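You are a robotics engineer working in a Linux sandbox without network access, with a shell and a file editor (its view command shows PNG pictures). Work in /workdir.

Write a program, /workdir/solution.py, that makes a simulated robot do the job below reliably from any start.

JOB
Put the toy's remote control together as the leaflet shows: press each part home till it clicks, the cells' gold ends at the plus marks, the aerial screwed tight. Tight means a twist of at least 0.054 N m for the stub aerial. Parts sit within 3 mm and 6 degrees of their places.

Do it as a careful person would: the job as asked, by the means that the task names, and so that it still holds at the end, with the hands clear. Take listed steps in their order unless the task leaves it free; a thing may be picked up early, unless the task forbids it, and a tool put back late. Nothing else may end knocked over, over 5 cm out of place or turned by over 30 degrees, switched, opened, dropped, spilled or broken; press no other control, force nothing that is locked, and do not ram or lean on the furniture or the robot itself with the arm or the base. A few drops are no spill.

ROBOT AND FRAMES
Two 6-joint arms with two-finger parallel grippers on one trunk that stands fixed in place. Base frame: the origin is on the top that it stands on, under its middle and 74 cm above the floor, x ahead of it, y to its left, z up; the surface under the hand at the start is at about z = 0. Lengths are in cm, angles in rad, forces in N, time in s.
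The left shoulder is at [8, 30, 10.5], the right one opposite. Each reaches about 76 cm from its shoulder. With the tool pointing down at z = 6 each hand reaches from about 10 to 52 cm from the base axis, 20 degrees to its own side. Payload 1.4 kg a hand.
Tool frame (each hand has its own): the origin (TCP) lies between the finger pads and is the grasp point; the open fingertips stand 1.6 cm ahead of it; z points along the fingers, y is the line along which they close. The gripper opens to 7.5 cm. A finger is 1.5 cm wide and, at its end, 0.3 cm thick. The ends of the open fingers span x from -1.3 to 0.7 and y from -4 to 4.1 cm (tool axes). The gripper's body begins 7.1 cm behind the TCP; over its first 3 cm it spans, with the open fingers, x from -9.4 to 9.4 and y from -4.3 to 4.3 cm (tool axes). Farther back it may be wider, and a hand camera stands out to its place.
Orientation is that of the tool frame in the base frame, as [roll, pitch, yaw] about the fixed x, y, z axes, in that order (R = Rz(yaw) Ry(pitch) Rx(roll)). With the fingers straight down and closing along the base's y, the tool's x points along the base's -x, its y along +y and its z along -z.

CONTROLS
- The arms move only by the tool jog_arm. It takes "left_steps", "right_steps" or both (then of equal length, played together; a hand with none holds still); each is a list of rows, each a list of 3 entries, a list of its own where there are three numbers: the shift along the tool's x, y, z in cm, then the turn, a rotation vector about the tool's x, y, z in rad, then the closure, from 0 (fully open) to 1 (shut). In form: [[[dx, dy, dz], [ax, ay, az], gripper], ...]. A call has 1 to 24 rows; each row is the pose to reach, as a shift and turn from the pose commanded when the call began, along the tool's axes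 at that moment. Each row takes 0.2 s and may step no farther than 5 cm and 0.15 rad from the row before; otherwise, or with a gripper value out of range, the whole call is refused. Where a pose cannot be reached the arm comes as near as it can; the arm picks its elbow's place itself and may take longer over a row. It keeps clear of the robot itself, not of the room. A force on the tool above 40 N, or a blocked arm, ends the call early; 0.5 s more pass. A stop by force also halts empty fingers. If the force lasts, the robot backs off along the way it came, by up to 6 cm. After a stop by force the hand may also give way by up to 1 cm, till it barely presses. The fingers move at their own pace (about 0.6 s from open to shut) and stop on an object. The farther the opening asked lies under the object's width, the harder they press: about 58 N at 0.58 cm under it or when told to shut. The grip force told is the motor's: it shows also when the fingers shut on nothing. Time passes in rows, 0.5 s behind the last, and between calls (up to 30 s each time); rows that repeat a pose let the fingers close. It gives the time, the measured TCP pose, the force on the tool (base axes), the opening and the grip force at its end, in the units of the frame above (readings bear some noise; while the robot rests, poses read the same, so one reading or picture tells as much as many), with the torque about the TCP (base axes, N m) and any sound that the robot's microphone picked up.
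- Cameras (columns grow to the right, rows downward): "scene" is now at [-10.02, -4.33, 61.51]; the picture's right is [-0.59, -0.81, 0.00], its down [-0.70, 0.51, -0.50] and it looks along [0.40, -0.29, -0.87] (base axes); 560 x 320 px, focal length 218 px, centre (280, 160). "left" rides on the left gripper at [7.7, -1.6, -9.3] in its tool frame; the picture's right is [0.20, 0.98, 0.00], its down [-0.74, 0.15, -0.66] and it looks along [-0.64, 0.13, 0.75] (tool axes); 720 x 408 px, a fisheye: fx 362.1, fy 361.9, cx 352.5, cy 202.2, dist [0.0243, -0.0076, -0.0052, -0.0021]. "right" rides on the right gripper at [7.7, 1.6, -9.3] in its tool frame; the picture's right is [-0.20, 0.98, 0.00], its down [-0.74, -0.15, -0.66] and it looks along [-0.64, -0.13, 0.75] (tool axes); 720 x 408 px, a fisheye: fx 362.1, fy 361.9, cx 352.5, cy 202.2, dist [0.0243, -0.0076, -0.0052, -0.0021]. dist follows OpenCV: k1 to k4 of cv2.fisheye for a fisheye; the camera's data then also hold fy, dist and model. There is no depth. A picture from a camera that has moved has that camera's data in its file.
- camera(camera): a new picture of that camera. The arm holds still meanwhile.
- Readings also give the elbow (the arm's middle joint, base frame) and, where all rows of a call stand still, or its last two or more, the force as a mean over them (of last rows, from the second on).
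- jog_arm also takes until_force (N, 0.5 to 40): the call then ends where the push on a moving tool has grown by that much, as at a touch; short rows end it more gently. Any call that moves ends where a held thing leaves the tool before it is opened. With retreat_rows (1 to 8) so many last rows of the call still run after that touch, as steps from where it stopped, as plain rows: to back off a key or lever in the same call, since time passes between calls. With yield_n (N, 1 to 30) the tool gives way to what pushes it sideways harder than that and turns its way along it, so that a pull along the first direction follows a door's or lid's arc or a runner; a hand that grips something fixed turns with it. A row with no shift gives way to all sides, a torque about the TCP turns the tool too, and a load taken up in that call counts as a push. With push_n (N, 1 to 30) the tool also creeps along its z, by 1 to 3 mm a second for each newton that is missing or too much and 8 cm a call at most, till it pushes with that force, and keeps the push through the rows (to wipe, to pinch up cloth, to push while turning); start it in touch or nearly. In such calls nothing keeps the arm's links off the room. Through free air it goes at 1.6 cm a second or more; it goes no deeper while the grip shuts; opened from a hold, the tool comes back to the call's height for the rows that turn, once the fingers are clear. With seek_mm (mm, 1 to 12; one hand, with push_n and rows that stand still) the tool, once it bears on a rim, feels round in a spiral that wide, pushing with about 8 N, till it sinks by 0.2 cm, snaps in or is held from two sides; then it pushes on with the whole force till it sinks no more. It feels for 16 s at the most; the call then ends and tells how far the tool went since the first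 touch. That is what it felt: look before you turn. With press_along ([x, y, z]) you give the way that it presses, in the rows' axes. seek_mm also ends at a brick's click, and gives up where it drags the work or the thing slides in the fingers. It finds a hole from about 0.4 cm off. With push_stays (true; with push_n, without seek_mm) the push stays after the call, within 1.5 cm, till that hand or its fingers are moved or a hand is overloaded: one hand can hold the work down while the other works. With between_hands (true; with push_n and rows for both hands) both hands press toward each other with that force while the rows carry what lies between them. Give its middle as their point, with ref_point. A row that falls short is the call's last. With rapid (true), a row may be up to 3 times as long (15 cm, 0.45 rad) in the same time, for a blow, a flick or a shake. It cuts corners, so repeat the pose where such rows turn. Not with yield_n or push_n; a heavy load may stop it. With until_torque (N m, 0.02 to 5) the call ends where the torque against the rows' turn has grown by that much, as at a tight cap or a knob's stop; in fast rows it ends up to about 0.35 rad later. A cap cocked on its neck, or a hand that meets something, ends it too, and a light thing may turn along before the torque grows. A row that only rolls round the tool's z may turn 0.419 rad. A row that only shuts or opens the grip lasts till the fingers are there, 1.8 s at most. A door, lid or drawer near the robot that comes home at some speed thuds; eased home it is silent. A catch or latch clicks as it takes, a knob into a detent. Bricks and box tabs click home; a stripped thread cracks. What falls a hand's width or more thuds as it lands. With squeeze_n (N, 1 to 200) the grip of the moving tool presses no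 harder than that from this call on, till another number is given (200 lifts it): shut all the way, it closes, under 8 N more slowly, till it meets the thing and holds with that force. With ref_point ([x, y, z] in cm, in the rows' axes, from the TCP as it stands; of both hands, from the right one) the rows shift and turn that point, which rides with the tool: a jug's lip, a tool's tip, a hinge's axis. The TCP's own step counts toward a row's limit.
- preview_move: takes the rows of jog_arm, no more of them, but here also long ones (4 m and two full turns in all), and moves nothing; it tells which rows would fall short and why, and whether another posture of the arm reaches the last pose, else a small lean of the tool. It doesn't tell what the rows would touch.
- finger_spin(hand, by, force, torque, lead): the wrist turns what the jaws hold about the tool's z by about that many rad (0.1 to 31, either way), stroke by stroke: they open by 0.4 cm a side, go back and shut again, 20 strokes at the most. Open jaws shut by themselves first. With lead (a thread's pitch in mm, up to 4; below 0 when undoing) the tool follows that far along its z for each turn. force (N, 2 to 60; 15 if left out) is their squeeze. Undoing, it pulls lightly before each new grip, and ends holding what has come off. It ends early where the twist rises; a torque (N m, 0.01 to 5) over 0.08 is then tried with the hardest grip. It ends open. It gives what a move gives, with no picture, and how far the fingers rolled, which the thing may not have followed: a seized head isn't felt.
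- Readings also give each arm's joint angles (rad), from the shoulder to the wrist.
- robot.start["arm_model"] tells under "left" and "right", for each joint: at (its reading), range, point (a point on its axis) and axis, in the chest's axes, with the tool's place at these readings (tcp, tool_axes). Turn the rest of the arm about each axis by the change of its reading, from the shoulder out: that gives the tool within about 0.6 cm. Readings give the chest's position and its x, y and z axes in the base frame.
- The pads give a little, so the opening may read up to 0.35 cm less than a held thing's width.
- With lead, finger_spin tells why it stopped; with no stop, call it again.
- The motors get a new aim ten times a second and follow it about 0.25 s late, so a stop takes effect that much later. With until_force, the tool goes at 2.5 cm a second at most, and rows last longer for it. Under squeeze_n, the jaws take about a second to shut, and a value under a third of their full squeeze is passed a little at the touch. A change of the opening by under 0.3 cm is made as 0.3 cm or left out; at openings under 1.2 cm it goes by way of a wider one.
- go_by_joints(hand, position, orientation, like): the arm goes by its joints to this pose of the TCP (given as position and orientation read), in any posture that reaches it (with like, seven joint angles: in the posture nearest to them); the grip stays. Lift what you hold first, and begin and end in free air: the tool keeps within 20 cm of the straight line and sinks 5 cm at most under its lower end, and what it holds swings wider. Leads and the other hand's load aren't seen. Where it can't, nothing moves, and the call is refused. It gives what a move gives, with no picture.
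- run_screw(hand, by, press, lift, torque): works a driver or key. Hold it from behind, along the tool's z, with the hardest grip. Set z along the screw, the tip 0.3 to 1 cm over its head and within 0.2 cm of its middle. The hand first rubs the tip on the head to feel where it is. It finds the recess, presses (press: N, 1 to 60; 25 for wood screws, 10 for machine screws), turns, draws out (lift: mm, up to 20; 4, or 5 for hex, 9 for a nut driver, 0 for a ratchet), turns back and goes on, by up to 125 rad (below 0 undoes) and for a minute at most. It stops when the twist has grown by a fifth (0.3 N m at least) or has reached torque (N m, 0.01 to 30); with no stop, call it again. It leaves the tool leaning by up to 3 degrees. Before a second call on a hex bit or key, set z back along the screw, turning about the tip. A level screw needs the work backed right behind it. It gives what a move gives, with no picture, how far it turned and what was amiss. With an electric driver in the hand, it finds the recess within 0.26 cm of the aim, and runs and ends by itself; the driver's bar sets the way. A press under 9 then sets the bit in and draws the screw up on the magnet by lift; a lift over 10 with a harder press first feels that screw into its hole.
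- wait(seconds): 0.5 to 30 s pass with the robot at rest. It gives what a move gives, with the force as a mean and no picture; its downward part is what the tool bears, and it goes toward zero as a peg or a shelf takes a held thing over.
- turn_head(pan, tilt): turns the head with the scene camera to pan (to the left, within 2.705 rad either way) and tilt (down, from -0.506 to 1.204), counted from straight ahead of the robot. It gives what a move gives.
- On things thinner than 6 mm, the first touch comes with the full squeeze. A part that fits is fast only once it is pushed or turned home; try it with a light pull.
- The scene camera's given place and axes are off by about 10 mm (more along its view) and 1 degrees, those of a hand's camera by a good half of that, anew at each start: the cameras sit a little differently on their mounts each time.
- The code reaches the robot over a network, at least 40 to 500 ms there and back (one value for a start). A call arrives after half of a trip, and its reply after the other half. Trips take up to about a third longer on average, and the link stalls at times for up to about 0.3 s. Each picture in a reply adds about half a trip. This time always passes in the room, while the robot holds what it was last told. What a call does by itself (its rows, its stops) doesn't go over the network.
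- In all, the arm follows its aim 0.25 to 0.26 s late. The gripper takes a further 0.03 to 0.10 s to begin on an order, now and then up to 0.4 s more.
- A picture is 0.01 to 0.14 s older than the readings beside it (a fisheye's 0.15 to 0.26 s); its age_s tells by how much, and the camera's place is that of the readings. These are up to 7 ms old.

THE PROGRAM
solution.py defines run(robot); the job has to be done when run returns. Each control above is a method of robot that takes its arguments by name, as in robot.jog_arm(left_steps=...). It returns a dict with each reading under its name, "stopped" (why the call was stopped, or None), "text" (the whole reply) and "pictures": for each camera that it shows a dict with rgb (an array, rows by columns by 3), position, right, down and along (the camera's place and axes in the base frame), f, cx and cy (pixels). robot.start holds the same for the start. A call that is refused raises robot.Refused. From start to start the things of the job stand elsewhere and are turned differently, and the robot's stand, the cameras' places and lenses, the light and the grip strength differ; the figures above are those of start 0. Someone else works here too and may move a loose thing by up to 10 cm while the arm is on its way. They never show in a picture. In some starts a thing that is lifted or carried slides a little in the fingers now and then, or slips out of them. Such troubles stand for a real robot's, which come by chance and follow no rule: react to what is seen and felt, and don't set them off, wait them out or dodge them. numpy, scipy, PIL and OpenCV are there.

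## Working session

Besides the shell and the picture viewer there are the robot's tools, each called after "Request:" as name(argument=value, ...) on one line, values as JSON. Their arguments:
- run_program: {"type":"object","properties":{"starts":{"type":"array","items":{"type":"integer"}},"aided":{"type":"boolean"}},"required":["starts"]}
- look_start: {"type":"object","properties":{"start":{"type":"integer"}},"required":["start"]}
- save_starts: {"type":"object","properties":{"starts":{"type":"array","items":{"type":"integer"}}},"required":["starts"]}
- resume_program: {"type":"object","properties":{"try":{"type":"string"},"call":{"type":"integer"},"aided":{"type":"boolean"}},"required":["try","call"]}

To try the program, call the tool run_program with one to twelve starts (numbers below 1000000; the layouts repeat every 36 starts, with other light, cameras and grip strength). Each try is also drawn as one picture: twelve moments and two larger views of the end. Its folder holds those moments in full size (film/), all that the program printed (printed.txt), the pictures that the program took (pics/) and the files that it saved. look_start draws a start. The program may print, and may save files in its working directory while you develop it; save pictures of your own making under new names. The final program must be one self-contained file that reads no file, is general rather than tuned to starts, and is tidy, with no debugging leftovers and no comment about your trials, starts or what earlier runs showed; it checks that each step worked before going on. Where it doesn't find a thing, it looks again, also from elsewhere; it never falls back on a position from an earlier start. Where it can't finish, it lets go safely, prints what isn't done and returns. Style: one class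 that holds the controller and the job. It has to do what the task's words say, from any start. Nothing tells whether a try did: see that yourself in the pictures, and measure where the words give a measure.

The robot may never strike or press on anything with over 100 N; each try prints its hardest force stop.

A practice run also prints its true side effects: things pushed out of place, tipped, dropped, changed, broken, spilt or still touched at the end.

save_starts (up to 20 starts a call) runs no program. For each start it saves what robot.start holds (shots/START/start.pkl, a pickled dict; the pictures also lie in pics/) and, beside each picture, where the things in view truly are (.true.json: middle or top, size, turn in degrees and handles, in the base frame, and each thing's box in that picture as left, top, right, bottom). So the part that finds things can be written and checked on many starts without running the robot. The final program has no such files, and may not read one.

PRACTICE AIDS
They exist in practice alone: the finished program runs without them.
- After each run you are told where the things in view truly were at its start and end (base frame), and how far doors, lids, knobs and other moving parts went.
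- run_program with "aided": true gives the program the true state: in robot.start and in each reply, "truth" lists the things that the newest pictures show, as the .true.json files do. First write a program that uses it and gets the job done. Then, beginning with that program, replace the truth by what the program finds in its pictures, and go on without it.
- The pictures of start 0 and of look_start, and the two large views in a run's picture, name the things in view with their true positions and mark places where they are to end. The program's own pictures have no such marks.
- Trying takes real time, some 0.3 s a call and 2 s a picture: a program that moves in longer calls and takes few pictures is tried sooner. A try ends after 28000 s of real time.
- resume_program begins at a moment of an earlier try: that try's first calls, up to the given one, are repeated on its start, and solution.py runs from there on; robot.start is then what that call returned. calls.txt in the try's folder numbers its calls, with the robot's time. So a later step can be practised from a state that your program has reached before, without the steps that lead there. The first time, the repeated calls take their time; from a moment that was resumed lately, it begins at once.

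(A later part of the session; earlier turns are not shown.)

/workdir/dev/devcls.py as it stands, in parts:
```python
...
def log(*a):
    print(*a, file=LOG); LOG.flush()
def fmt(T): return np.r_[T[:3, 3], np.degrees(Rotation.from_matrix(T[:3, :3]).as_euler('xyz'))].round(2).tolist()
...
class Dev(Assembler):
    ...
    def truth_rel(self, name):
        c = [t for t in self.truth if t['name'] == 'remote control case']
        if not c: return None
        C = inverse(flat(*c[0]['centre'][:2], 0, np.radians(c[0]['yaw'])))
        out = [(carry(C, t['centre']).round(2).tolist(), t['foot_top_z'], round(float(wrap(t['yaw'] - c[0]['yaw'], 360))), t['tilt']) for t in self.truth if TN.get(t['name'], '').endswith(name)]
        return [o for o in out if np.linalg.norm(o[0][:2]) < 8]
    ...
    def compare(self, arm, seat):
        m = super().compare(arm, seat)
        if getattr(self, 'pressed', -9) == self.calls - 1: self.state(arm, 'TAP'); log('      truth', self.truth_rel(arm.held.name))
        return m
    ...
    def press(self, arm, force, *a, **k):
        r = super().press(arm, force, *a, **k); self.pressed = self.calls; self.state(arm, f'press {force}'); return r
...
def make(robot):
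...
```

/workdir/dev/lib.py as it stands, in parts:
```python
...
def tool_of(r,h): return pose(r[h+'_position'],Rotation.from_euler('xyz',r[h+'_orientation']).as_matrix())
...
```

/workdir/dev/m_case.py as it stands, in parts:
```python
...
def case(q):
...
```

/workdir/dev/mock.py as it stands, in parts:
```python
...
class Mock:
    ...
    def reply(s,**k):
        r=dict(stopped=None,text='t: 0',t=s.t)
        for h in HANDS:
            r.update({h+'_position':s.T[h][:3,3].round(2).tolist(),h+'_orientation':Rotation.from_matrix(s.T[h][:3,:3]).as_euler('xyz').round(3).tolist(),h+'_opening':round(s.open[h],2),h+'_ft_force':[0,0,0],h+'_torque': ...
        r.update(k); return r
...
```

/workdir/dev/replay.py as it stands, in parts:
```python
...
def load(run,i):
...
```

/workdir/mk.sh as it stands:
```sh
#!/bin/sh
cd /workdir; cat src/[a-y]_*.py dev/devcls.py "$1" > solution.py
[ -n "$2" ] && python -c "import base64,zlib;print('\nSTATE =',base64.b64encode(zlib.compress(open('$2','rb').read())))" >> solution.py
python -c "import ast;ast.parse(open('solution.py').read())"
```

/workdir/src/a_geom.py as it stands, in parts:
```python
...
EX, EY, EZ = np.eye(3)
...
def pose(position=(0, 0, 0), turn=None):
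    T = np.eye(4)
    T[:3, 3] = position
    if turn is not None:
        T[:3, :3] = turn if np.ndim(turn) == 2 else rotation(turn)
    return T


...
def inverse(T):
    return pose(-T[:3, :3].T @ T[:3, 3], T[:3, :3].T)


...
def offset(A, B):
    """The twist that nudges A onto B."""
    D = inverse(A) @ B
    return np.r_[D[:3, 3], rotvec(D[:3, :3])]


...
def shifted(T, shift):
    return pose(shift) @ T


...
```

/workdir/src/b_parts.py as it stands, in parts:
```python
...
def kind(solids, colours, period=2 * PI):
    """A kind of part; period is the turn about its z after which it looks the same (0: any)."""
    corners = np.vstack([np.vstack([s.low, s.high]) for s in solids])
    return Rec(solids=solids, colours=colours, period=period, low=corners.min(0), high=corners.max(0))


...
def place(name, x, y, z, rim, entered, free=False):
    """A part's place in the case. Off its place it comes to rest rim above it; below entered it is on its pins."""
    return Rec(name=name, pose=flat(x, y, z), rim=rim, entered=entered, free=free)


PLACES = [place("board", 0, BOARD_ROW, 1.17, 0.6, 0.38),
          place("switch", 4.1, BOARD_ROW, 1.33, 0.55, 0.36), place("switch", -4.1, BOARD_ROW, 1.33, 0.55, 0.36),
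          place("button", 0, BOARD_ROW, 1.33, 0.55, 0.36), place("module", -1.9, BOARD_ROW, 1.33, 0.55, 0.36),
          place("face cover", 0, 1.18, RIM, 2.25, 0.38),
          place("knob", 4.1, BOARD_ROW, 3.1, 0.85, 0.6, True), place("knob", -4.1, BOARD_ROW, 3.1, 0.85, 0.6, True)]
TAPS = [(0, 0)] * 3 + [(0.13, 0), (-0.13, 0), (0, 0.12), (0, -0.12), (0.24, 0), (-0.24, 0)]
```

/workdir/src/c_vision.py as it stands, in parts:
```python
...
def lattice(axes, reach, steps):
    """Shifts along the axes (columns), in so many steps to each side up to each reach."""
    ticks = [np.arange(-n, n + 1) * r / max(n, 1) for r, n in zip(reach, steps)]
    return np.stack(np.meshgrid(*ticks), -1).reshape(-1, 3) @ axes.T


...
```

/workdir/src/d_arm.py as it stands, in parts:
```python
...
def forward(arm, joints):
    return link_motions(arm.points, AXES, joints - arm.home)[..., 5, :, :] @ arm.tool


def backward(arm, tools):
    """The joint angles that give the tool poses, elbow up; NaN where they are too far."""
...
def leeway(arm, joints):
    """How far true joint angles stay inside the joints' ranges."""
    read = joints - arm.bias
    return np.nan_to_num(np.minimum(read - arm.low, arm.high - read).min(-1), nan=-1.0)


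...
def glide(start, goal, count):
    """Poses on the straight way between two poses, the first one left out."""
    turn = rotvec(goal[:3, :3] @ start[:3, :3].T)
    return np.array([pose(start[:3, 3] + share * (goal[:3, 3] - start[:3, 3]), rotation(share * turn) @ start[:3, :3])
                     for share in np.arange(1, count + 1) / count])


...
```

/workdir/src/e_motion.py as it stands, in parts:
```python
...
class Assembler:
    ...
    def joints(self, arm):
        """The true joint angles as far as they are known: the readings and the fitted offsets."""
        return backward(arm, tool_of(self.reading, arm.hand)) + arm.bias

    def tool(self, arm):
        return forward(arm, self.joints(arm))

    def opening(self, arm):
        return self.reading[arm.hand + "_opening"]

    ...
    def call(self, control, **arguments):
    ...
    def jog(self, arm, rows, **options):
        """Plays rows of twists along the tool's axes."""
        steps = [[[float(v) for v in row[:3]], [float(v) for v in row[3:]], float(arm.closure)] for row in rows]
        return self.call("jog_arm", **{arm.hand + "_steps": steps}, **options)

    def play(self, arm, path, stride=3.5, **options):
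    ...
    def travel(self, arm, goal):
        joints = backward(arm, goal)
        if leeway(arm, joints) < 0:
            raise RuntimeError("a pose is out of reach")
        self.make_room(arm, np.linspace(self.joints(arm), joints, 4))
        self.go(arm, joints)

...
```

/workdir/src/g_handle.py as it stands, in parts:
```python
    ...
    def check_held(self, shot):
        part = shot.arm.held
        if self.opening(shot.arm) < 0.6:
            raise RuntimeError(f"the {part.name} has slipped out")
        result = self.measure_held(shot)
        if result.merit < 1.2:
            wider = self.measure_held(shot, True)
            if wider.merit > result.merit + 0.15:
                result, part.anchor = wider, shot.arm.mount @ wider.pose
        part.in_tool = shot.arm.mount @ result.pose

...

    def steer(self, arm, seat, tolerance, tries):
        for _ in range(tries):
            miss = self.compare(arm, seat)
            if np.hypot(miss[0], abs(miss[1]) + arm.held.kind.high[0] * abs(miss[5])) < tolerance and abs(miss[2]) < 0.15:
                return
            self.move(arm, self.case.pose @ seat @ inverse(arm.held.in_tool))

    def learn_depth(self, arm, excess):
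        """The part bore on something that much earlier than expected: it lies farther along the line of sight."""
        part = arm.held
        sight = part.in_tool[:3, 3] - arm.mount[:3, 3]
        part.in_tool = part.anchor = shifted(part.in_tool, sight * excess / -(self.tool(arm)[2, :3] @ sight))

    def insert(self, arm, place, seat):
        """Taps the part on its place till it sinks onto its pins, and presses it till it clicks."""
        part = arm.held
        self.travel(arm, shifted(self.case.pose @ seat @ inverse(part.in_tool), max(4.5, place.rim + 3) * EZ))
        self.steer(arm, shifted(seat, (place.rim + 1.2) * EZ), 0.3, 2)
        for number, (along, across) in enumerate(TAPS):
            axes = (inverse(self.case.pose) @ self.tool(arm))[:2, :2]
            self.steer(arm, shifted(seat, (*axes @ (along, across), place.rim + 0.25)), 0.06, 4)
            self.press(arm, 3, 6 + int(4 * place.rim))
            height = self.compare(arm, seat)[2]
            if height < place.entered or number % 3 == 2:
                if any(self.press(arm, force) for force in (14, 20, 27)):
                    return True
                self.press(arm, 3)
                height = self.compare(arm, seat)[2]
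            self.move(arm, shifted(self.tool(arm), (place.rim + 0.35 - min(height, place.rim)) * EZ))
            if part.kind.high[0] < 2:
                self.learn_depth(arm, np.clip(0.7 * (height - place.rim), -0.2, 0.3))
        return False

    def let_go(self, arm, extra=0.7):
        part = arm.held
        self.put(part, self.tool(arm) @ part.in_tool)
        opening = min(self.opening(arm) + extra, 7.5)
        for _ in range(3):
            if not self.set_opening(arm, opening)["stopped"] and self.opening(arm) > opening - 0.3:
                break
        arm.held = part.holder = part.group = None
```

```bash
cd /workdir && export OMP_NUM_THREADS=1 && tail -40 runs/009_start21/solution.py; python -c "
import pickle,numpy as np
np.set_printoptions(linewidth=200,suppress=True,precision=2)
for s in (21,3):
    out=pickle.load(open(f'dev/sweep_{s}.pkl','rb'))
    for j in range(6):
        G=out[13*j:13*j+13]
        print(j,'cmd ',np.degrees([g['qc'][j]-G[0]['qc'][j] for g in G]))
        print('  read',np.degrees([g['qr'][j]-G[0]['qc'][j] for g in G]))
        print('  r-c ',np.degrees([g['qr'][j]-g['qc'][j] for g in G]))
"; tail -45 runs/010_start21/solution.py
```

```text
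        r=s.robot.camera(camera=cam)
        pickle.dump(dict(r=r,prev=s.r,cmd=s.cmd),open(f'snap{s.n:03d}_{cam}{tag}.pkl','wb')); s.n+=1
        return r
    def view_pose(s,h,tgt,az,pitch,dist,up=0.25):
        sg=1 if h=='right' else -1
        R=Rz(az)@Ry(pitch)@DOWN
        look=R@unit(np.array([-0.64,-0.13*sg,0.75])-up*np.array([-0.74,-0.15*sg,-0.66]))
        return np.asarray(tgt)-look*dist-R@CAM[h],R
    def view(s,h,tgt,az,pitch,zmin,tag,up=0.25,safe=10):
        for dist in np.arange(8,25,0.5):
            p,R=s.view_pose(h,tgt,az,pitch,dist,up)
            if p[2]>zmin: break
        hi=np.array([p[0],p[1],max(p[2],safe)])
        if s.arm[h].ik(p,R)[1]>0.05 or s.arm[h].ik(hi,R)[1]>0.05: print('skip',tag,az,pitch); return
        pc,Rc=s.cmd[h]
        if pc[2]<safe-0.1: s.move(h,[pc[0],pc[1],safe],quiet=True)
        s.jmove(h,hi,R,quiet=True); s.move(h,p,hold=1)
        s.snap(h,'_'+tag)

def run(robot):
    b=Base(robot); h='right'; A=b.arm[h]
    c=np.array([t for t in robot.start['truth'] if 'case' in t['name']][0]['centre'])
    yaw=np.radians([t for t in robot.start['truth'] if 'case' in t['name']][0]['yaw'])
    a0=np.arctan2(c[1]+30,c[0]-6)
    az=yaw+np.pi/2; az=a0+(az-a0+np.pi/2)%np.pi-np.pi/2
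    b.view(h,c,az,0,6,'x',safe=10.5,up=0.2)
    q0=A.ik(*b.cmd[h],b.q(h))[0]
    for j in range(6):
        for d in (0.5,1,2,1.5,1,0.5,0,-1,-2,-1.5,-1,-0.5,0):
            q=q0.copy(); q[j]+=np.radians(d)*(2 if j>2 else 1)
            b.play(h,[A.fk(q)]*2,quiet=True); b.snap(h,'_sweep')
    rng=np.random.default_rng(0)
    for mode in ('plain','dither','plain','dither'):
        E=[]
        for k in range(6):
            q=q0+rng.normal(0,0.03,6)
            if mode=='plain': b.play(h,[A.fk(q)]*3,quiet=True)
            else: b.play(h,[A.fk(q)]*2+[A.fk(q+(-1)**(i//2)*0.02*(1-(i//2)/10)*np.array([1,.7,-1,1,1,1])) for i in range(20)]+[A.fk(q)]*2,quiet=True)
            E.append(np.degrees(A.ik(*b.pose(h),q)[0]-q))
        print(mode,np.mean(E,0).round(2),np.std(E,0).round(2))
0 cmd  [ 0.   0.5  1.5  1.   0.5 -0.  -0.5 -1.5 -2.5 -2.  -1.5 -1.  -0.5]
  read [-0.13  0.32  1.32  1.24  0.6   0.13 -0.41 -1.5  -2.39 -2.2  -1.7  -1.25 -0.9 ]
  r-c  [-0.13 -0.18 -0.18  0.24  0.1   0.13  0.09  0.    0.11 -0.2  -0.2  -0.25 -0.4 ]
1 cmd  [ 0.   0.5  1.5  1.   0.5  0.  -0.5 -1.5 -2.5 -2.  -1.5 -1.  -0.5]
  read [-0.41  0.28  1.33  1.27  1.07  0.11 -0.15 -1.22 -2.18 -2.25 -1.89 -1.34 -1.42]
  r-c  [-0.41 -0.22 -0.17  0.26  0.57  0.11  0.35  0.28  0.32 -0.25 -0.39 -0.35 -0.92]
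2 cmd  [ 0.   0.5  1.5  1.   0.5 -0.  -0.5 -1.5 -2.5 -2.  -1.5 -1.  -0.5]
  read [ 0.03  0.7   1.85  1.5   0.8   0.26 -0.22 -1.08 -1.93 -1.96 -1.33 -0.83 -0.61]
  r-c  [ 0.03  0.21  0.35  0.5   0.31  0.26  0.29  0.42  0.57  0.04  0.17  0.18 -0.11]
3 cmd  [ 0.  1.  3.  2.  1.  0. -1. -3. -5. -4. -3. -2. -1.]
  read [-0.01  0.87  2.72  2.18  1.23  0.13 -0.89 -2.71 -4.86 -4.22 -3.21 -1.99 -1.21]
  r-c  [-0.01 -0.13 -0.28  0.18  0.23  0.13  0.11  0.29  0.14 -0.22 -0.21  0.01 -0.21]
4 cmd  [ 0.  1.  3.  2.  1. -0. -1. -3. -5. -4. -3. -2. -1.]
  read [-0.29  0.61  2.67  2.15  1.26  0.36 -0.48 -2.72 -5.03 -4.3  -3.33 -2.31 -1.3 ]
  r-c  [-0.29 -0.39 -0.33  0.15  0.26  0.36  0.52  0.28 -0.03 -0.3  -0.33 -0.31 -0.3 ]
5 cmd  [ 0.  1.  3.  2.  1.  0. -1. -3. -5. -4. -3. -2. -1.]
  read [-0.14  0.44  2.49  2.1   0.94 -0.04 -0.99 -2.8  -4.89 -4.6  -3.43 -2.66 -1.33]
  r-c  [-0.14 -0.56 -0.51  0.1  -0.06 -0.04  0.01  0.2   0.11 -0.6  -0.43 -0.66 -0.33]
0 cmd  [ 0.   0.5  1.5  1.   0.5  0.  -0.5 -1.5 -2.5 -2.  -1.5 -1.  -0.5]
  read [ 0.25  0.52  1.53  1.36  0.88  0.23 -0.24 -1.36 -2.25 -2.01 -1.61 -1.04 -0.74]
  r-c  [ 0.25  0.02  0.03  0.36  0.38  0.23  0.26  0.14  0.25 -0.01 -0.11 -0.04 -0.24]
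1 cmd  [ 0.   0.5  1.5  1.   0.5 -0.  -0.5 -1.5 -2.5 -2.  -1.5 -1.  -0.5]
  read [-0.12  0.35  1.2   1.19  0.81  0.32 -0.02 -1.27 -1.93 -1.92 -1.57 -1.28 -0.73]
  r-c  [-0.12 -0.15 -0.3   0.19  0.31  0.32  0.49  0.23  0.57  0.08 -0.07 -0.28 -0.23]
2 cmd  [ 0.   0.5  1.5  1.   0.5 -0.  -0.5 -1.5 -2.5 -2.  -1.5 -1.  -0.5]
  read [-0.11  0.3   1.03  0.99  0.57  0.22 -0.26 -1.13 -2.   -2.03 -1.96 -1.24 -1.09]
  r-c  [-0.11 -0.2  -0.47 -0.01  0.07  0.22  0.24  0.37  0.5  -0.03 -0.46 -0.24 -0.59]
3 cmd  [ 0.  1.  3.  2.  1. -0. -1. -3. -5. -4. -3. -2. -1.]
  read [-0.43  0.94  2.98  2.39  1.18  0.27 -0.6  -2.61 -4.78 -4.33 -3.55 -2.52 -1.31]
  r-c  [-0.43 -0.05 -0.02  0.39  0.18  0.27  0.4   0.39  0.22 -0.33 -0.55 -0.52 -0.31]
4 cmd  [ 0.  1.  3.  2.  1.  0. -1. -3. -5. -4. -3. -2. -1.]
  read [-0.23  0.57  2.82  2.1   1.39  0.18 -0.51 -2.72 -4.69 -4.16 -3.29 -2.03 -1.34]
  r-c  [-0.23 -0.43 -0.18  0.11  0.39  0.18  0.49  0.28  0.31 -0.16 -0.29 -0.03 -0.34]
5 cmd  [ 0.  1.  3.  2.  1.  0. -1. -3. -5. -4. -3. -2. -1.]
  read [-0.4   1.    2.61  2.18  1.24  0.28 -0.99 -2.7  -4.66 -4.14 -3.12 -2.42 -1.03]
  r-c  [-0.4  -0.   -0.39  0.18  0.24  0.28  0.01  0.3   0.34 -0.15 -0.12 -0.42 -0.03]
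    pitch = np.arctan2(M[..., 0, 2], M[..., 2, 2])
    lean, roll = np.arcsin(np.clip(M[..., 1, 2], -1, 1)), -np.arctan2(M[..., 1, 0], M[..., 1, 1])
    upper, fore, last, start = [v[2] + 1j * v[0] for v in (elbow - shoulder, wrist - elbow, centre - wrist, shoulder - base)]
    goal = spot[..., 2] + 1j * np.hypot(spot[..., 0], spot[..., 1]) - start - last * np.exp(1j * pitch)
    cosine = (abs(goal) ** 2 - abs(upper) ** 2 - abs(fore) ** 2) / (2 * abs(upper * fore))
    bend = np.where(abs(cosine) <= 1, np.arccos(np.clip(cosine, -1, 1)), np.nan) - np.angle(fore / upper)
    with np.errstate(invalid="ignore"):
        swing = np.angle(goal / (upper + fore * np.exp(1j * bend)))
    return arm.home + np.stack([yaw, swing, bend, wrap(pitch - swing - bend), lean, roll], -1)


def leeway(arm, joints):
    """How far true joint angles stay inside the joints' ranges."""
    read = joints - arm.bias
    return np.nan_to_num(np.minimum(read - arm.low, arm.high - read).min(-1), nan=-1.0)


def jacobian(arm, joints, point):
    """Shift of a point that rides with the tool and turn of the tool, in the base's axes, for each joint."""
    motions = link_motions(arm.points, AXES, joints - arm.home)
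    axes = np.einsum("kij,kj->ki", motions[:, :3, :3], AXES)
    pivots = np.einsum("kij,kj->ki", motions[:, :3, :3], arm.points) + motions[:, :3, 3]
    return np.c_[np.cross(axes, point - pivots), axes].T


def tool_of(reading, hand):
    return pose(reading[hand + "_position"], Rotation.from_euler("xyz", reading[hand + "_orientation"]).as_matrix())
import pickle
def run(robot):
    r=robot.start; h='right'; A=arm_of(r['arm_model'][h],np.array([0,0,10.5])); log=[]
    aim=backward(A,tool_of(r,h))
    def play(qs,tag):
        nonlocal aim,r
        T=forward(A,aim); rows=[]
        for q in qs:
            o=offset(T,forward(A,q)); rows.append([o[:3].tolist(),o[3:].tolist(),0.])
        r=robot.jog_arm(right_steps=rows); aim=qs[-1]
        log.append((tag,aim,backward(A,tool_of(r,h)),np.array(r[h+'_joint angles'])[JOINTS],r['t'],r[h+'_ft_force']))
    goal=backward(A,pose((24,-4,9),rotation(0.2*EZ)@DOWN))
    play(list(np.linspace(aim,goal,16)[1:]),'go')
    for step,n in ((0.001,22),(0.003,8)):
      for sg in (1,-1,1):
        for i in range(n): play([aim+sg*step*np.array([1,1,-1,1,1,1])],f'{step}')
    for i in range(4): play([aim]*5,'hold')
    pickle.dump(log,open('log.pkl','wb'))
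```

```bash
cd /workdir && export OMP_NUM_THREADS=1 && python -c "
import pickle,numpy as np
import matplotlib; matplotlib.use('Agg'); import matplotlib.pyplot as plt
fig,ax=plt.subplots(3,6,figsize=(20,10))
for i,s in enumerate((21,3,6)):
    L=pickle.load(open(f'runs/010_start{s}/log.pkl','rb'))
    c=np.degrees([l[1] for l in L]); r=np.degrees([l[2] for l in L])
    for j in range(6):
        ax[i,j].plot(c[:,j]-c[0,j],'k'); ax[i,j].plot(r[:,j]-c[0,j],'r.-',ms=3)
plt.tight_layout(); plt.savefig('pics/p.png',dpi=80)
" 2>&1 | tail -3
```

```text
    import matplotlib; matplotlib.use('Agg'); import matplotlib.pyplot as plt
    ^^^^^^^^^^^^^^^^^
ModuleNotFoundError: No module named 'matplotlib'
```

```bash
cd /workdir && export OMP_NUM_THREADS=1 && cat > dev/plot.py <<'EOF'
import numpy as np, cv2
def panels(series, cols, size=(320,240), out='pics/p.png'):
    "series: list of list of (x,y,colour[,dots])"
    rows=(len(series)+cols-1)//cols; W,H=size; img=np.full((rows*H,cols*W,3),255,np.uint8)
    for k,S in enumerate(series):
        X=np.concatenate([np.asarray(s[0],float) for s in S]); Y=np.concatenate([np.asarray(s[1],float) for s in S])
        x0,x1,y0,y1=X.min(),X.max(),Y.min(),Y.max(); ox,oy=k%cols*W,k//cols*H
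        f=lambda x,y:np.c_[ox+30+(np.asarray(x)-x0)/(x1-x0+1e-9)*(W-40),oy+H-15-(np.asarray(y)-y0)/(y1-y0+1e-9)*(H-30)].astype(np.int32)
        cv2.rectangle(img,(ox,oy),(ox+W,oy+H),(180,180,180))
        for s in S:
            P=f(s[0],s[1])
            if len(s)>3:
                for p in P: cv2.circle(img,tuple(int(v) for v in p),2,s[2],-1)
            else: cv2.polylines(img,[P],False,s[2],1,cv2.LINE_AA)
        cv2.putText(img,f'{y1:.2f}',(ox+2,oy+12),0,0.35,(0,0,0)); cv2.putText(img,f'{y0:.2f}',(ox+2,oy+H-18),0,0.35,(0,0,0)); cv2.putText(img,f'{x0:.2f}..{x1:.2f}',(ox+W//2,oy+H-3),0,0.35,(0,0,0))
    cv2.imwrite(out,img)
EOF
python -c "
import pickle,numpy as np,sys
sys.path.insert(0,'dev'); from plot import panels
S=[]
for i,s in enumerate((21,3,6)):
    L=pickle.load(open(f'runs/010_start{s}/log.pkl','rb'))
    c=np.degrees([l[1] for l in L]); r=np.degrees([l[2] for l in L]); x=np.arange(len(c))
    for j in range(6): S.append([(x,c[:,j]-c[0,j],(0,0,0)),(x,r[:,j]-c[0,j],(0,0,255),1)])
panels(S,6,(320,300))"
```

```text
(no output)
```

View /workdir/pics/p.png

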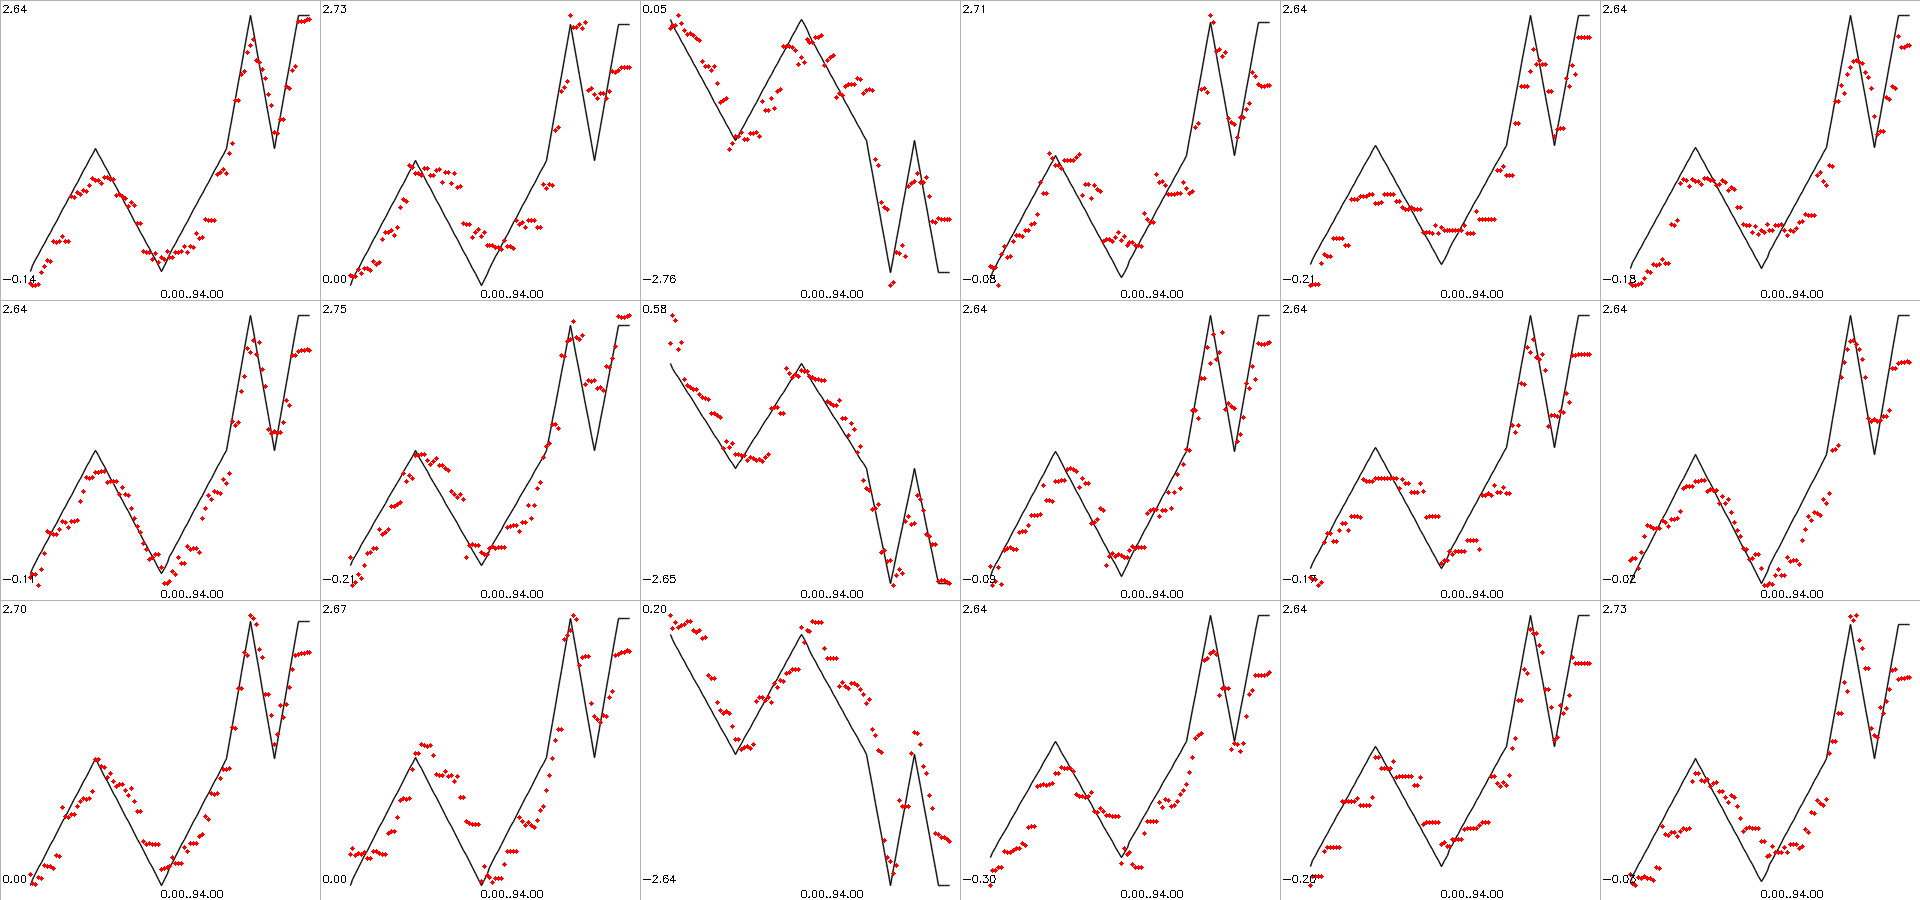

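```bash
cd /workdir && cat > dev/x5.py <<'EOF'
def run(robot):
    d, fresh = make(robot)
    try:
        arm = [a for a in d.arms.values() if a.held][0]; part = arm.held
        pl = PLACES[0]; seat = pl.pose
        d.travel(arm, shifted(d.case.pose @ seat @ inverse(part.in_tool), 4.5 * EZ))
        d.steer(arm, shifted(seat, (pl.rim + 1.2) * EZ), 0.3, 2)
        d.steer(arm, shifted(seat, (0.55, 0, pl.rim + 0.3)), 0.15, 2)
        bias = arm.bias.copy()
        aim = d.joints(arm) - bias          # taken as the command
        T0 = forward(arm, aim); C0 = d.case.pose.copy(); C0r = T0 @ inverse(d.tool(arm)) @ C0
        def rows(qs):
            nonlocal aim
            A = forward(arm, aim); d.jog(arm, [offset(A, forward(arm, q)) for q in qs]); aim = qs[-1]
        def report(tag, shift):
            m = d.compare(arm, seat); rd = inverse(C0r) @ tool_of(d.reading, arm.hand) @ part.in_tool
            log('RES', tag, 'shift', *np.round(shift[:2], 2), 'seen', *m[:3].round(2), round(np.degrees(m[5]), 1), 'read', *(rd[:3, 3] - seat[:3, 3]).round(2), 'F', d.reading[arm.hand + '_ft_force'][2])
        rng = np.random.default_rng(0)
        for mode, depth in (('vert', -0.05), ('vert', 0.55), ('slant', -0.05), ('slant', 0.55)):
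            for k in range(12):
                shift = np.zeros(3) if k < 6 else np.r_[rng.uniform(-.15, .15, 2), 0]
                low = backward(arm, shifted(T0, C0r[:3, :3] @ shift - depth * EZ))
                high = backward(arm, shifted(T0, C0r[:3, :3] @ shift + (1.8 - depth) * EZ))
                if mode == 'slant':
                    d0 = high - low; high = low + np.where(abs(d0) < 0.02, 0.02 * np.where(d0 < 0, -1, 1), d0)
                    if k == 0: log('delta', np.degrees(d0), np.degrees(high - low))
                rows([aim + s * (high - aim) for s in (0.4, 0.8, 1, 1)] + [high + s * (low - high) for s in np.linspace(0, 1, 7)[1:]] + [low])
                report(f'{mode} {depth}', shift)
    except Exception: log(traceback.format_exc())
EOF
./mk.sh dev/x5.py runs/020_start25/state36.pkl; ls runs/020_start25/*.pkl | grep state
```

```text
runs/020_start25/state36.pkl
```

Request:
resume_program(try="020_start25", call=36, aided=true)

```text
start 25: the program ran to its end; ended at 227 s after 106 calls; force stops 0; side effects: rc board is still touched; picture: runs/021_start25/film.png
truly, at the start (base frame, cm): remote control case middle [32.3, 6.2, 1.7], turned -4.0 degrees; horn button middle [37.1, -27.5, 0.9], turned -15.0 degrees; battery cell middle [16.2, 31.4, 0.7], turned -97.0 degrees; battery cell middle [23.2, 28.0, 0.7], turned -129.0 degrees; circuit board middle [39.9, 28.1, 2.0], turned -86.0 degrees; lever switch middle [26.0, -36.6, 1.0], turned 26.0 degrees; lever switch middle [45.4, -3.3, 1.0], turned -114.0 degrees; radio module middle [16.6, -20.1, 0.5], turned 58.0 degrees; face cover middle [17.8, -0.4, 0.7], turned -85.0 degrees; lever knob middle [28.5, -1.9, 0.6], turned -68.0 degrees; lever knob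 middle [37.9, -17.6, 0.6], turned 11.0 degrees; stub aerial middle [34.2, 21.0, 4.2], turned -86.0 degrees; battery cover middle [39.4, -9.2, 0.6], turned -175.0 degrees; parts rest middle [36.8, 26.9, 0.8], turned -86.0 degrees; remote control leaflet middle [60.9, -6.9, 13.3], turned -89.0 degrees
truly, at the end (base frame, cm): remote control case middle [32.7, 6.2, 1.7], turned -5.0 degrees; horn button middle [37.1, -27.5, 0.9], turned -15.0 degrees; battery cell middle [23.2, 28.0, 0.7], turned -129.0 degrees; circuit board middle [33.1, 7.6, 2.3], turned -4.0 degrees; lever switch middle [26.0, -36.6, 1.0], turned 26.0 degrees; lever switch middle [45.4, -3.3, 1.0], turned -114.0 degrees; radio module middle [16.6, -20.1, 0.5], turned 58.0 degrees; face cover middle [17.8, -0.4, 0.7], turned -85.0 degrees; lever knob middle [28.5, -1.9, 0.6], turned -68.0 degrees; lever knob middle [37.9, -17.6, 0.6], turned 11.0 degrees; stub aerial middle [34.2, 21.0, 4.2], turned -86.0 degrees; battery cover middle [39.4, -9.2, 0.6], turned -175.0 degrees; parts rest middle [36.8, 26.9, 0.8], turned -86.0 degrees; remote control leaflet middle [60.9, -6.9, 13.3], turned -89.0 degrees
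```

```bash
cd /workdir && grep "RES\|delta\|Trace\|!!" runs/021_start25/log.txt
```

```text
RES vert -0.05 shift 0.0 0.0 seen 0.39 0.07 0.93 -0.0 read 0.41 0.02 0.91 F 0.4
RES vert -0.05 shift 0.0 0.0 seen 0.37 0.09 0.94 -0.0 read 0.37 0.01 0.93 F -0.9
RES vert -0.05 shift 0.0 0.0 seen 0.38 0.1 0.97 -0.0 read 0.38 0.04 0.95 F -0.2
RES vert -0.05 shift 0.0 0.0 seen 0.44 0.1 1.09 0.0 read 0.46 0.02 1.05 F 1.0
RES vert -0.05 shift 0.0 0.0 seen 0.43 0.1 1.06 -0.1 read 0.43 -0.01 1.02 F 0.4
RES vert -0.05 shift 0.0 0.0 seen 0.39 0.1 0.93 0.1 read 0.45 0.02 0.94 F 0.6
RES vert -0.05 shift 0.04 -0.07 seen 0.44 0.05 1.05 0.2 read 0.52 -0.04 1.03 F -0.5
RES vert -0.05 shift -0.14 -0.15 seen 0.29 0.13 0.89 0.2 read 0.32 -0.05 0.9 F -0.5
RES vert -0.05 shift 0.09 0.12 seen 0.38 0.12 0.99 0.2 read 0.49 0.07 0.98 F 0.3
RES vert -0.05 shift 0.03 0.07 seen 0.31 0.18 0.87 0.0 read 0.39 0.14 0.92 F 0.4
RES vert -0.05 shift 0.01 0.13 seen 0.35 0.18 0.9 0.1 read 0.42 0.13 0.95 F 0.0
RES vert -0.05 shift 0.09 -0.15 seen 0.55 0.05 2.16 0.2 read 0.64 -0.15 2.08 F 6.1
RES vert 0.55 shift 0.0 0.0 seen 0.24 0.2 0.66 0.2 read 0.34 0.06 0.62 F 3.5
RES vert 0.55 shift 0.0 0.0 seen 0.33 0.15 0.65 0.2 read 0.45 0.05 0.61 F 2.3
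RES vert 0.55 shift 0.0 0.0 seen 0.29 0.18 0.64 0.2 read 0.38 -0.01 0.62 F 2.4
RES vert 0.55 shift 0.0 0.0 seen 0.29 0.18 0.63 0.2 read 0.41 0.04 0.61 F 4.1
RES vert 0.55 shift 0.0 0.0 seen 0.35 0.14 0.63 0.3 read 0.45 -0.0 0.6 F 3.0
RES vert 0.55 shift 0.0 0.0 seen 0.36 0.12 0.6 0.3 read 0.44 -0.01 0.57 F 3.1
RES vert 0.55 shift 0.11 -0.14 seen 0.46 0.01 0.6 0.4 read 0.62 -0.1 0.57 F 3.1
RES vert 0.55 shift 0.07 -0.1 seen 0.39 0.04 0.61 0.4 read 0.54 -0.11 0.58 F 4.0
RES vert 0.55 shift 0.11 0.01 seen 0.35 0.08 0.61 0.4 read 0.56 -0.0 0.58 F 3.9
RES vert 0.55 shift -0.06 -0.02 seen 0.15 0.19 0.62 0.4 read 0.36 0.06 0.58 F 3.0
RES vert 0.55 shift -0.14 -0.11 seen 0.19 0.14 0.61 0.5 read 0.32 -0.03 0.58 F 2.5
RES vert 0.55 shift 0.05 0.04 seen 0.26 0.11 0.6 0.5 read 0.45 0.01 0.56 F 1.6
delta [ 0.   -0.73 -3.03  3.76  0.    0.  ] [ 1.15 -1.15 -3.03  3.76  1.15  1.15]
RES slant -0.05 shift 0.0 0.0 seen 0.32 0.33 1.01 0.5 read 0.46 0.12 1.0 F 0.9
RES slant -0.05 shift 0.0 0.0 seen 0.46 0.27 1.05 0.4 read 0.59 0.09 1.04 F -0.6
RES slant -0.05 shift 0.0 0.0 seen 0.35 0.27 1.07 0.3 read 0.5 0.08 1.04 F 0.8
RES slant -0.05 shift 0.0 0.0 seen 0.24 0.32 1.0 0.5 read 0.44 0.16 0.98 F -0.2
RES slant -0.05 shift 0.0 0.0 seen 0.36 0.38 1.0 0.6 read 0.54 0.23 0.99 F -0.4
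RES slant -0.05 shift 0.0 0.0 seen 0.36 0.21 1.08 0.5 read 0.53 0.03 1.06 F 0.5
RES slant -0.05 shift 0.03 -0.03 seen 0.31 0.29 1.01 0.9 read 0.5 0.12 1.0 F -0.8
RES slant -0.05 shift 0.15 0.14 seen 0.61 0.55 2.11 1.2 read 0.82 0.29 2.05 F 7.6
RES slant -0.05 shift 0.06 0.05 seen 0.56 0.47 2.06 0.9 read 0.77 0.24 1.99 F 8.6
RES slant -0.05 shift 0.06 -0.03 seen 0.33 0.31 0.85 0.9 read 0.55 0.12 0.86 F -1.1
RES slant -0.05 shift -0.11 0.07 seen 0.19 0.36 0.9 0.7 read 0.42 0.16 0.88 F 0.5
RES slant -0.05 shift 0.01 -0.06 seen 0.4 0.23 0.94 0.6 read 0.61 0.07 0.95 F 0.9
delta [ 0.   -0.82 -2.91  3.73  0.    0.  ] [ 1.15 -1.15 -2.91  3.73  1.15  1.15]
RES slant 0.55 shift 0.0 0.0 seen 0.33 0.33 0.53 0.6 read 0.53 0.16 0.54 F 2.7
RES slant 0.55 shift 0.0 0.0 seen 0.27 0.34 0.54 0.7 read 0.47 0.17 0.55 F 2.5
RES slant 0.55 shift 0.0 0.0 seen 0.36 0.35 0.59 0.6 read 0.58 0.17 0.56 F 2.7
RES slant 0.55 shift 0.0 0.0 seen 0.3 0.36 0.58 0.7 read 0.51 0.17 0.55 F 1.7
RES slant 0.55 shift 0.0 0.0 seen 0.42 0.34 0.54 0.7 read 0.63 0.15 0.55 F 1.5
RES slant 0.55 shift 0.0 0.0 seen 0.3 0.29 0.56 0.8 read 0.51 0.12 0.55 F 3.3
RES slant 0.55 shift -0.0 0.12 seen 0.27 0.49 0.54 0.9 read 0.47 0.3 0.53 F 3.6
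RES slant 0.55 shift 0.13 -0.04 seen 0.43 0.33 0.54 0.8 read 0.68 0.13 0.54 F 2.0
RES slant 0.55 shift 0.02 -0.05 seen 0.34 0.22 0.57 0.7 read 0.61 0.05 0.54 F 3.9
RES slant 0.55 shift 0.03 -0.05 seen 0.3 0.35 0.55 1.1 read 0.56 0.16 0.55 F 2.2
RES slant 0.55 shift -0.03 0.12 seen 0.28 0.49 0.56 0.8 read 0.52 0.31 0.54 F 2.2
RES slant 0.55 shift -0.08 0.04 seen 0.26 0.32 0.55 0.9 read 0.52 0.16 0.53 F 2.7
```

```bash
cd /workdir && python - <<'EOF'
import re
s=open('src/g_handle.py').read()
a=s.index('    def steer(self'); b=s.index('    def learn_depth')
s=s[:a]+'''    def stroke(self, arm, goal, lift=1.6):
        """Lifts the tool and lowers it to the goal. The joints' friction acts alike in every stroke, so it cancels."""
        start = self.tool(arm)
        top = pose((*goal[:2, 3], max(goal[2, 3] + lift, start[2, 3])), goal[:3, :3])
        raised = pose((*start[:2, 3], top[2, 3]), start[:3, :3])
        poses = np.vstack([[start], glide(start, raised, 2), glide(raised, top, 3), glide(top, goal, 6), [goal]])
        joints = backward(arm, poses)
        if leeway(arm, joints).min() < -0.01:
            raise RuntimeError("a pose is out of reach")
        poses = forward(arm, joints - arm.bias)
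        self.jog(arm, [offset(poses[0], row) for row in poses[1:]])

    def steer(self, arm, seat, tolerance, tries, moves):
        """Brings the part in the fingers to a pose in the case's frame."""
        for _ in range(tries):
            moves(arm, self.case.pose @ seat @ inverse(arm.held.in_tool))
            miss = self.compare(arm, seat)
            if np.hypot(miss[0], abs(miss[1]) + arm.held.kind.high[0] * abs(miss[5])) < tolerance:
                return

'''+s[b:]
a=s.index('    def insert(self'); b=s.index('    def let_go')
s=s[:a]+'''    def height(self, arm, seat):
        """How far the part in the fingers is above its seat, by the last picture and the readings since."""
        return offset(self.case.pose @ seat, self.tool(arm) @ arm.held.in_tool)[2]

    def insert(self, arm, place, seat):
        """Taps the part on its place till it sinks onto its pins, and presses it till it clicks."""
        part = arm.held
        self.travel(arm, shifted(self.case.pose @ seat @ inverse(part.in_tool), max(4.5, place.rim + 3) * EZ))
        self.compare(arm, seat)
        self.steer(arm, shifted(seat, (place.rim + 1.4) * EZ), 0.5, 3, self.move)
        self.steer(arm, shifted(seat, (place.rim + 0.35) * EZ), 0.12, 3, self.stroke)
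        spots = lattice(np.eye(3), (0.4, 0.4, 0), (16, 16, 0))
        odds = (1 + (spots ** 2).sum(1) / 0.15 ** 2) ** -2.5
        level = place.rim - 0.2
        for _ in range(TAPS):
            aim = spots[(np.exp(-((spots[:, None] - spots) ** 2).sum(2) / 0.1 ** 2) @ odds).argmax()]
            self.stroke(arm, self.case.pose @ seat @ pose(aim + level * EZ) @ inverse(part.in_tool))
            self.press(arm, 4)
            miss = self.compare(arm, seat)
            level = miss[2]
            if level < place.entered or np.linalg.norm(miss[:2] - aim[:2]) < 0.1:
                if self.press(arm, 11) or self.height(arm, seat) < place.entered - 0.05 and any(
                        self.press(arm, force) for force in (17, 23, 29)):
                    return True
                self.press(arm, 3)
                level = self.compare(arm, seat)[2]
            odds *= 1 - 0.75 * np.exp(-(((spots[:, :2] - miss[:2]) ** 2).sum(1) / 0.11 ** 2) ** 2)
            if part.kind.high[0] < 2:
                excess = np.clip(0.7 * (level - place.rim), -0.2, 0.3)
                self.learn_depth(arm, excess)
                level -= excess
        return False

'''+s[b:]
open('src/g_handle.py','w').write(s)
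s=open('src/b_parts.py').read()
s=re.sub(r'TAPS = .*','TAPS = 14',s)
open('src/b_parts.py','w').write(s)
s=open('dev/devcls.py').read()
s=s.replace("""log('      truth', self.truth_rel(arm.held.name))""","""log('      truth', self.truth_rel(arm.held.name), 'case', fmt(self.case.pose))""")
open('dev/devcls.py','w').write(s)
EOF
./mk.sh dev/x2.py; export OMP_NUM_THREADS=1; cat dev/mock.py; time python dev/mock.py 25 | tail -3; grep -c . /tmp/mock/25/log.txt; grep "=====\|ERR\|Error" /tmp/mock/25/log.txt
```

```text
# local kinematic stand-in for the robot (no physics): mock.py start [program]
import sys,os,pickle,json,time
import numpy as np
os.makedirs('/tmp/mock',exist_ok=True)
START=int(sys.argv[1]); PROG=sys.argv[2] if len(sys.argv)>2 else '/workdir/solution.py'
wd=f'/tmp/mock/{START}'; os.system(f'rm -rf {wd}; mkdir -p {wd}'); os.chdir(wd)
exec(compile(open(PROG).read(),PROG,'exec'))
NAMES={'remote control case': 'case', 'parts rest': 'rest', 'circuit board': 'board', 'lever switch': 'lying switch', 'horn button': 'button', 'radio module': 'module','face cover': 'face cover', 'lever knob': 'knob', 'stub aerial': 'aerial', 'battery cell': 'cell', 'battery cover': 'battery cover'}
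def layout(s):
    f='/workdir/dev/layouts.json'
    if os.path.exists(f): return json.load(open(f))[s%36]
    seen={}
    for c in ['scene','right','left']:
        for t in json.load(open(f'/workdir/shots/{s}/pics/000_{c}.true.json'))['things']: seen[(t['name'],tuple(t['centre']))]=t
    return list(seen.values())
SEATZ={'board':1.17,'switch':1.33,'button':1.33,'module':1.33,'face cover':1.15,'knob':3.1,'aerial':3.0,'cell':1.36,'battery cover':1.15}
class Mock:
    class Refused(Exception): pass
    def __init__(s,n):
        st=pickle.load(open(f'/workdir/shots/{n}/start.pkl','rb')); s.st=st; s.t=0; s.truth=layout(n); s.n=0
        s.arms={h:arm_of(st['arm_model'][h],np.array(st['chest position'])) for h in HANDS}
        s.T={h:tool_of(st,h) for h in HANDS}; s.open={h:7.5 for h in HANDS}; s.held={h:None for h in HANDS}
        X,NOM=pickle.load(open('/workdir/dev/fing.pkl','rb'))[1:]
        s.mount={}
        for h in HANDS:
            a=Rec(hand=h); me=Rec(reading=st,opening=lambda a:7.5); Assembler.calibrate_camera(me,a,st['pictures'][h]); s.mount[h]=a.mount; setattr(s,'white'+h,a.white)
        s.obj=[]
        for t in s.truth:
            k=NAMES.get(t['name'])
            if k: s.obj.append(Rec(name=k,full=t['name'],on=None,T=flat(*t['centre'][:2],{'board':1.5,'aerial':.6,'cell':t['centre'][2]}.get(k,0),np.radians(t['yaw']))))
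        s.case=[o for o in s.obj if o.name=='case'][0]
        s.start=dict(st,truth=s.truth)
    def reply(s,**k):
        r=dict(stopped=None,text='t: 0',t=s.t)
        for h in HANDS:
            r.update({h+'_position':s.T[h][:3,3].round(2).tolist(),h+'_orientation':Rotation.from_matrix(s.T[h][:3,:3]).as_euler('xyz').round(3).tolist(),h+'_opening':round(s.open[h],2),h+'_ft_force':[0,0,0],h+'_torque':[0,0,0],h+'_gripper_force':0})
        r.update(k); return r
    def jog_arm(s,left_steps=None,right_steps=None,**k):
        out={}
        for h,rows in (('left',left_steps),('right',right_steps)):
            if not rows: continue
            if len(rows)>24: raise s.Refused('rows')
            T0=s.T[h]; prev=T0
            for d,a,g in rows:
                T=T0@pose(d,np.array(a,float)); o=offset(prev,T)
                if np.linalg.norm(o[:3])>5 or np.linalg.norm(o[3:])>(0.15 if np.linalg.norm(o[3:5])>1e-3 else 0.419) or not 0<=g<=1: raise s.Refused(f'step {o}')
                if leeway(s.arms[h],backward(s.arms[h],T))<-0.005: out['text']='out of reach'; break
                prev=s.T[h]=T; s.t+=.2
            if s.held[h]: s.held[h][0].T=T@s.held[h][1]; s.follow()
            want=7.5*(1-g)
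            if s.held[h] and want>s.open[h]+.05:
                o=s.held[h][0]; s.held[h]=None; s.release(o)
            if not s.held[h]:
                if want<s.open[h]:
                    for o in s.obj:
                        K=KINDS[o.name]; p=carry(inverse(o.T)@T,(0,0,1.4))
                        if o.name!='rest' and o.on is None and (p>K.low-.1).all() and (p<K.high+.1).all():
                            w=GRASPS[o.name][0].width
                            if want<w<s.open[h]+.1: s.held[h]=(o,inverse(T)@o.T); want=w-.1; break
                s.open[h]=want
            if k.get('push_n'):
                low=lambda S,T:carry(T,np.vstack([np.vstack([x.low,x.high]) for x in S]))[:,2].min()
                gap=low(finger_solids(s.open[h]),T)-.16; rel=carry(inverse(s.case.T)@T,(0,0,1.6)); over=abs(rel[0])<7.5 and abs(rel[1])<3.1
                if s.held[h]:
                    o=s.held[h][0]; gap=min(gap,low(KINDS[o.name].solids,o.T))
                    if over and o is not s.case: gap=o.T[2,3]-SEATZ.get(o.name,0); out['text']='heard: snap'*(k['push_n']>10)
                elif any(o.name in('board','aerial') and o.on is None and np.linalg.norm(o.T[:2,3]-T[:2,3])<3 for o in s.obj): gap-=1.66 if T[2,3]>3.1 else .6
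                elif over and s.open[h]<6: gap=min(gap-2.1,2); out['text']='heard: snap'*(k['push_n']>10)
                T=s.T[h]=shifted(T,-gap*EZ)
                if s.held[h]: s.held[h][0].T=T@s.held[h][1]; s.follow()
        return s.reply(**out)
    def follow(s):
        for o in s.obj:
            if o.on is not None: o.T=s.case.T@o.on
    def release(s,o):
        rel=inverse(s.case.T)@o.T
        if o.name=='lying switch' and abs(o.T[2,1])>.6: o.name='switch'; o.T=o.T@LYING; rel=inverse(s.case.T)@o.T
        if o is not s.case and abs(rel[0,3])<7.5 and abs(rel[1,3])<3.1: o.on=rel
        else: o.T=flat(*o.T[:2,3],.71*(o.name=='cell'),yaw_of(o.T)); s.follow()
    def wait(s,seconds): return s.reply()
    def camera(s,camera):
        if os.environ.get('BLIND'): return dict(stopped=None,text='',pictures={camera:None},truth=[])
        h=camera; p=dict(s.st['pictures'][h]); lens=lens_of(p); C=s.T[h]@s.mount[h]; V=inverse(C)
        rays=rays_of(lens,pixel_grid(lens).reshape(-1,2))
        sc=[(KINDS[o.name].solids+(mark_solids(2.81,1)+mark_solids(-2.81,1) if o.name=='case' else []),V@o.T) for o in s.obj if np.linalg.norm(o.T[:3,3]-C[:3,3])<40]+[(finger_solids(s.open[h]),inverse(s.mount[h]))]
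        d,tag,nr,b=cast(sc,rays); tone=np.array([[t[1:4] for t in TONES if t[0]==k][0] for k in range(9)])[tag]
        L=tone[:,0]+np.where(b>=0,0.35*((nr@C[:3,:3].T)@unit((.3,.2,1))-1),0); g=L-(tone[:,1]+tone[:,2])/3
        rgb=(np.exp(np.c_[g+tone[:,1],g,g+tone[:,2]])*getattr(s,'white'+h)-4).reshape(408,720,3)
        p['rgb']=np.clip(cv2.GaussianBlur(rgb,(0,0),.8)+np.random.randn(408,720,3),0,255).astype(np.uint8)
        return dict(stopped=None,text='',pictures={h:p},truth=[])
robot=Mock(START); t0=time.time(); run(robot); print('mock',START,'done in',round(time.time()-t0),'s; robot time',round(robot.t))
mock 25 done in 35 s; robot time 259
307
===== board
===== switch
===== switch
===== button
===== module
===== face cover
===== knob
===== knob
real	0m35.948s
user	0m35.361s
sys	0m0.532s
```

```bash
cd /workdir && python - <<'EOF'
s=open('src/e_motion.py').read()
s=s.replace('''        return self.call("jog_arm", **{arm.hand + "_steps": steps}, **options)
''','''        reply = self.call("jog_arm", **{arm.hand + "_steps": steps}, **options)
        if arm.held is not None and arm.closure == 1 and (self.opening(arm) < 0.6 or "left the tool" in str(reply["stopped"])):
            raise RuntimeError(f"the {arm.held.name} has slipped out")
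        return reply
''')
open('src/e_motion.py','w').write(s)
s=open('src/g_handle.py').read()
s=s.replace('''        if self.opening(shot.arm) < 0.6:
            raise RuntimeError(f"the {part.name} has slipped out")
''','')
open('src/g_handle.py','w').write(s)
EOF
./mk.sh dev/x2.py
```

```text
(no output)
```

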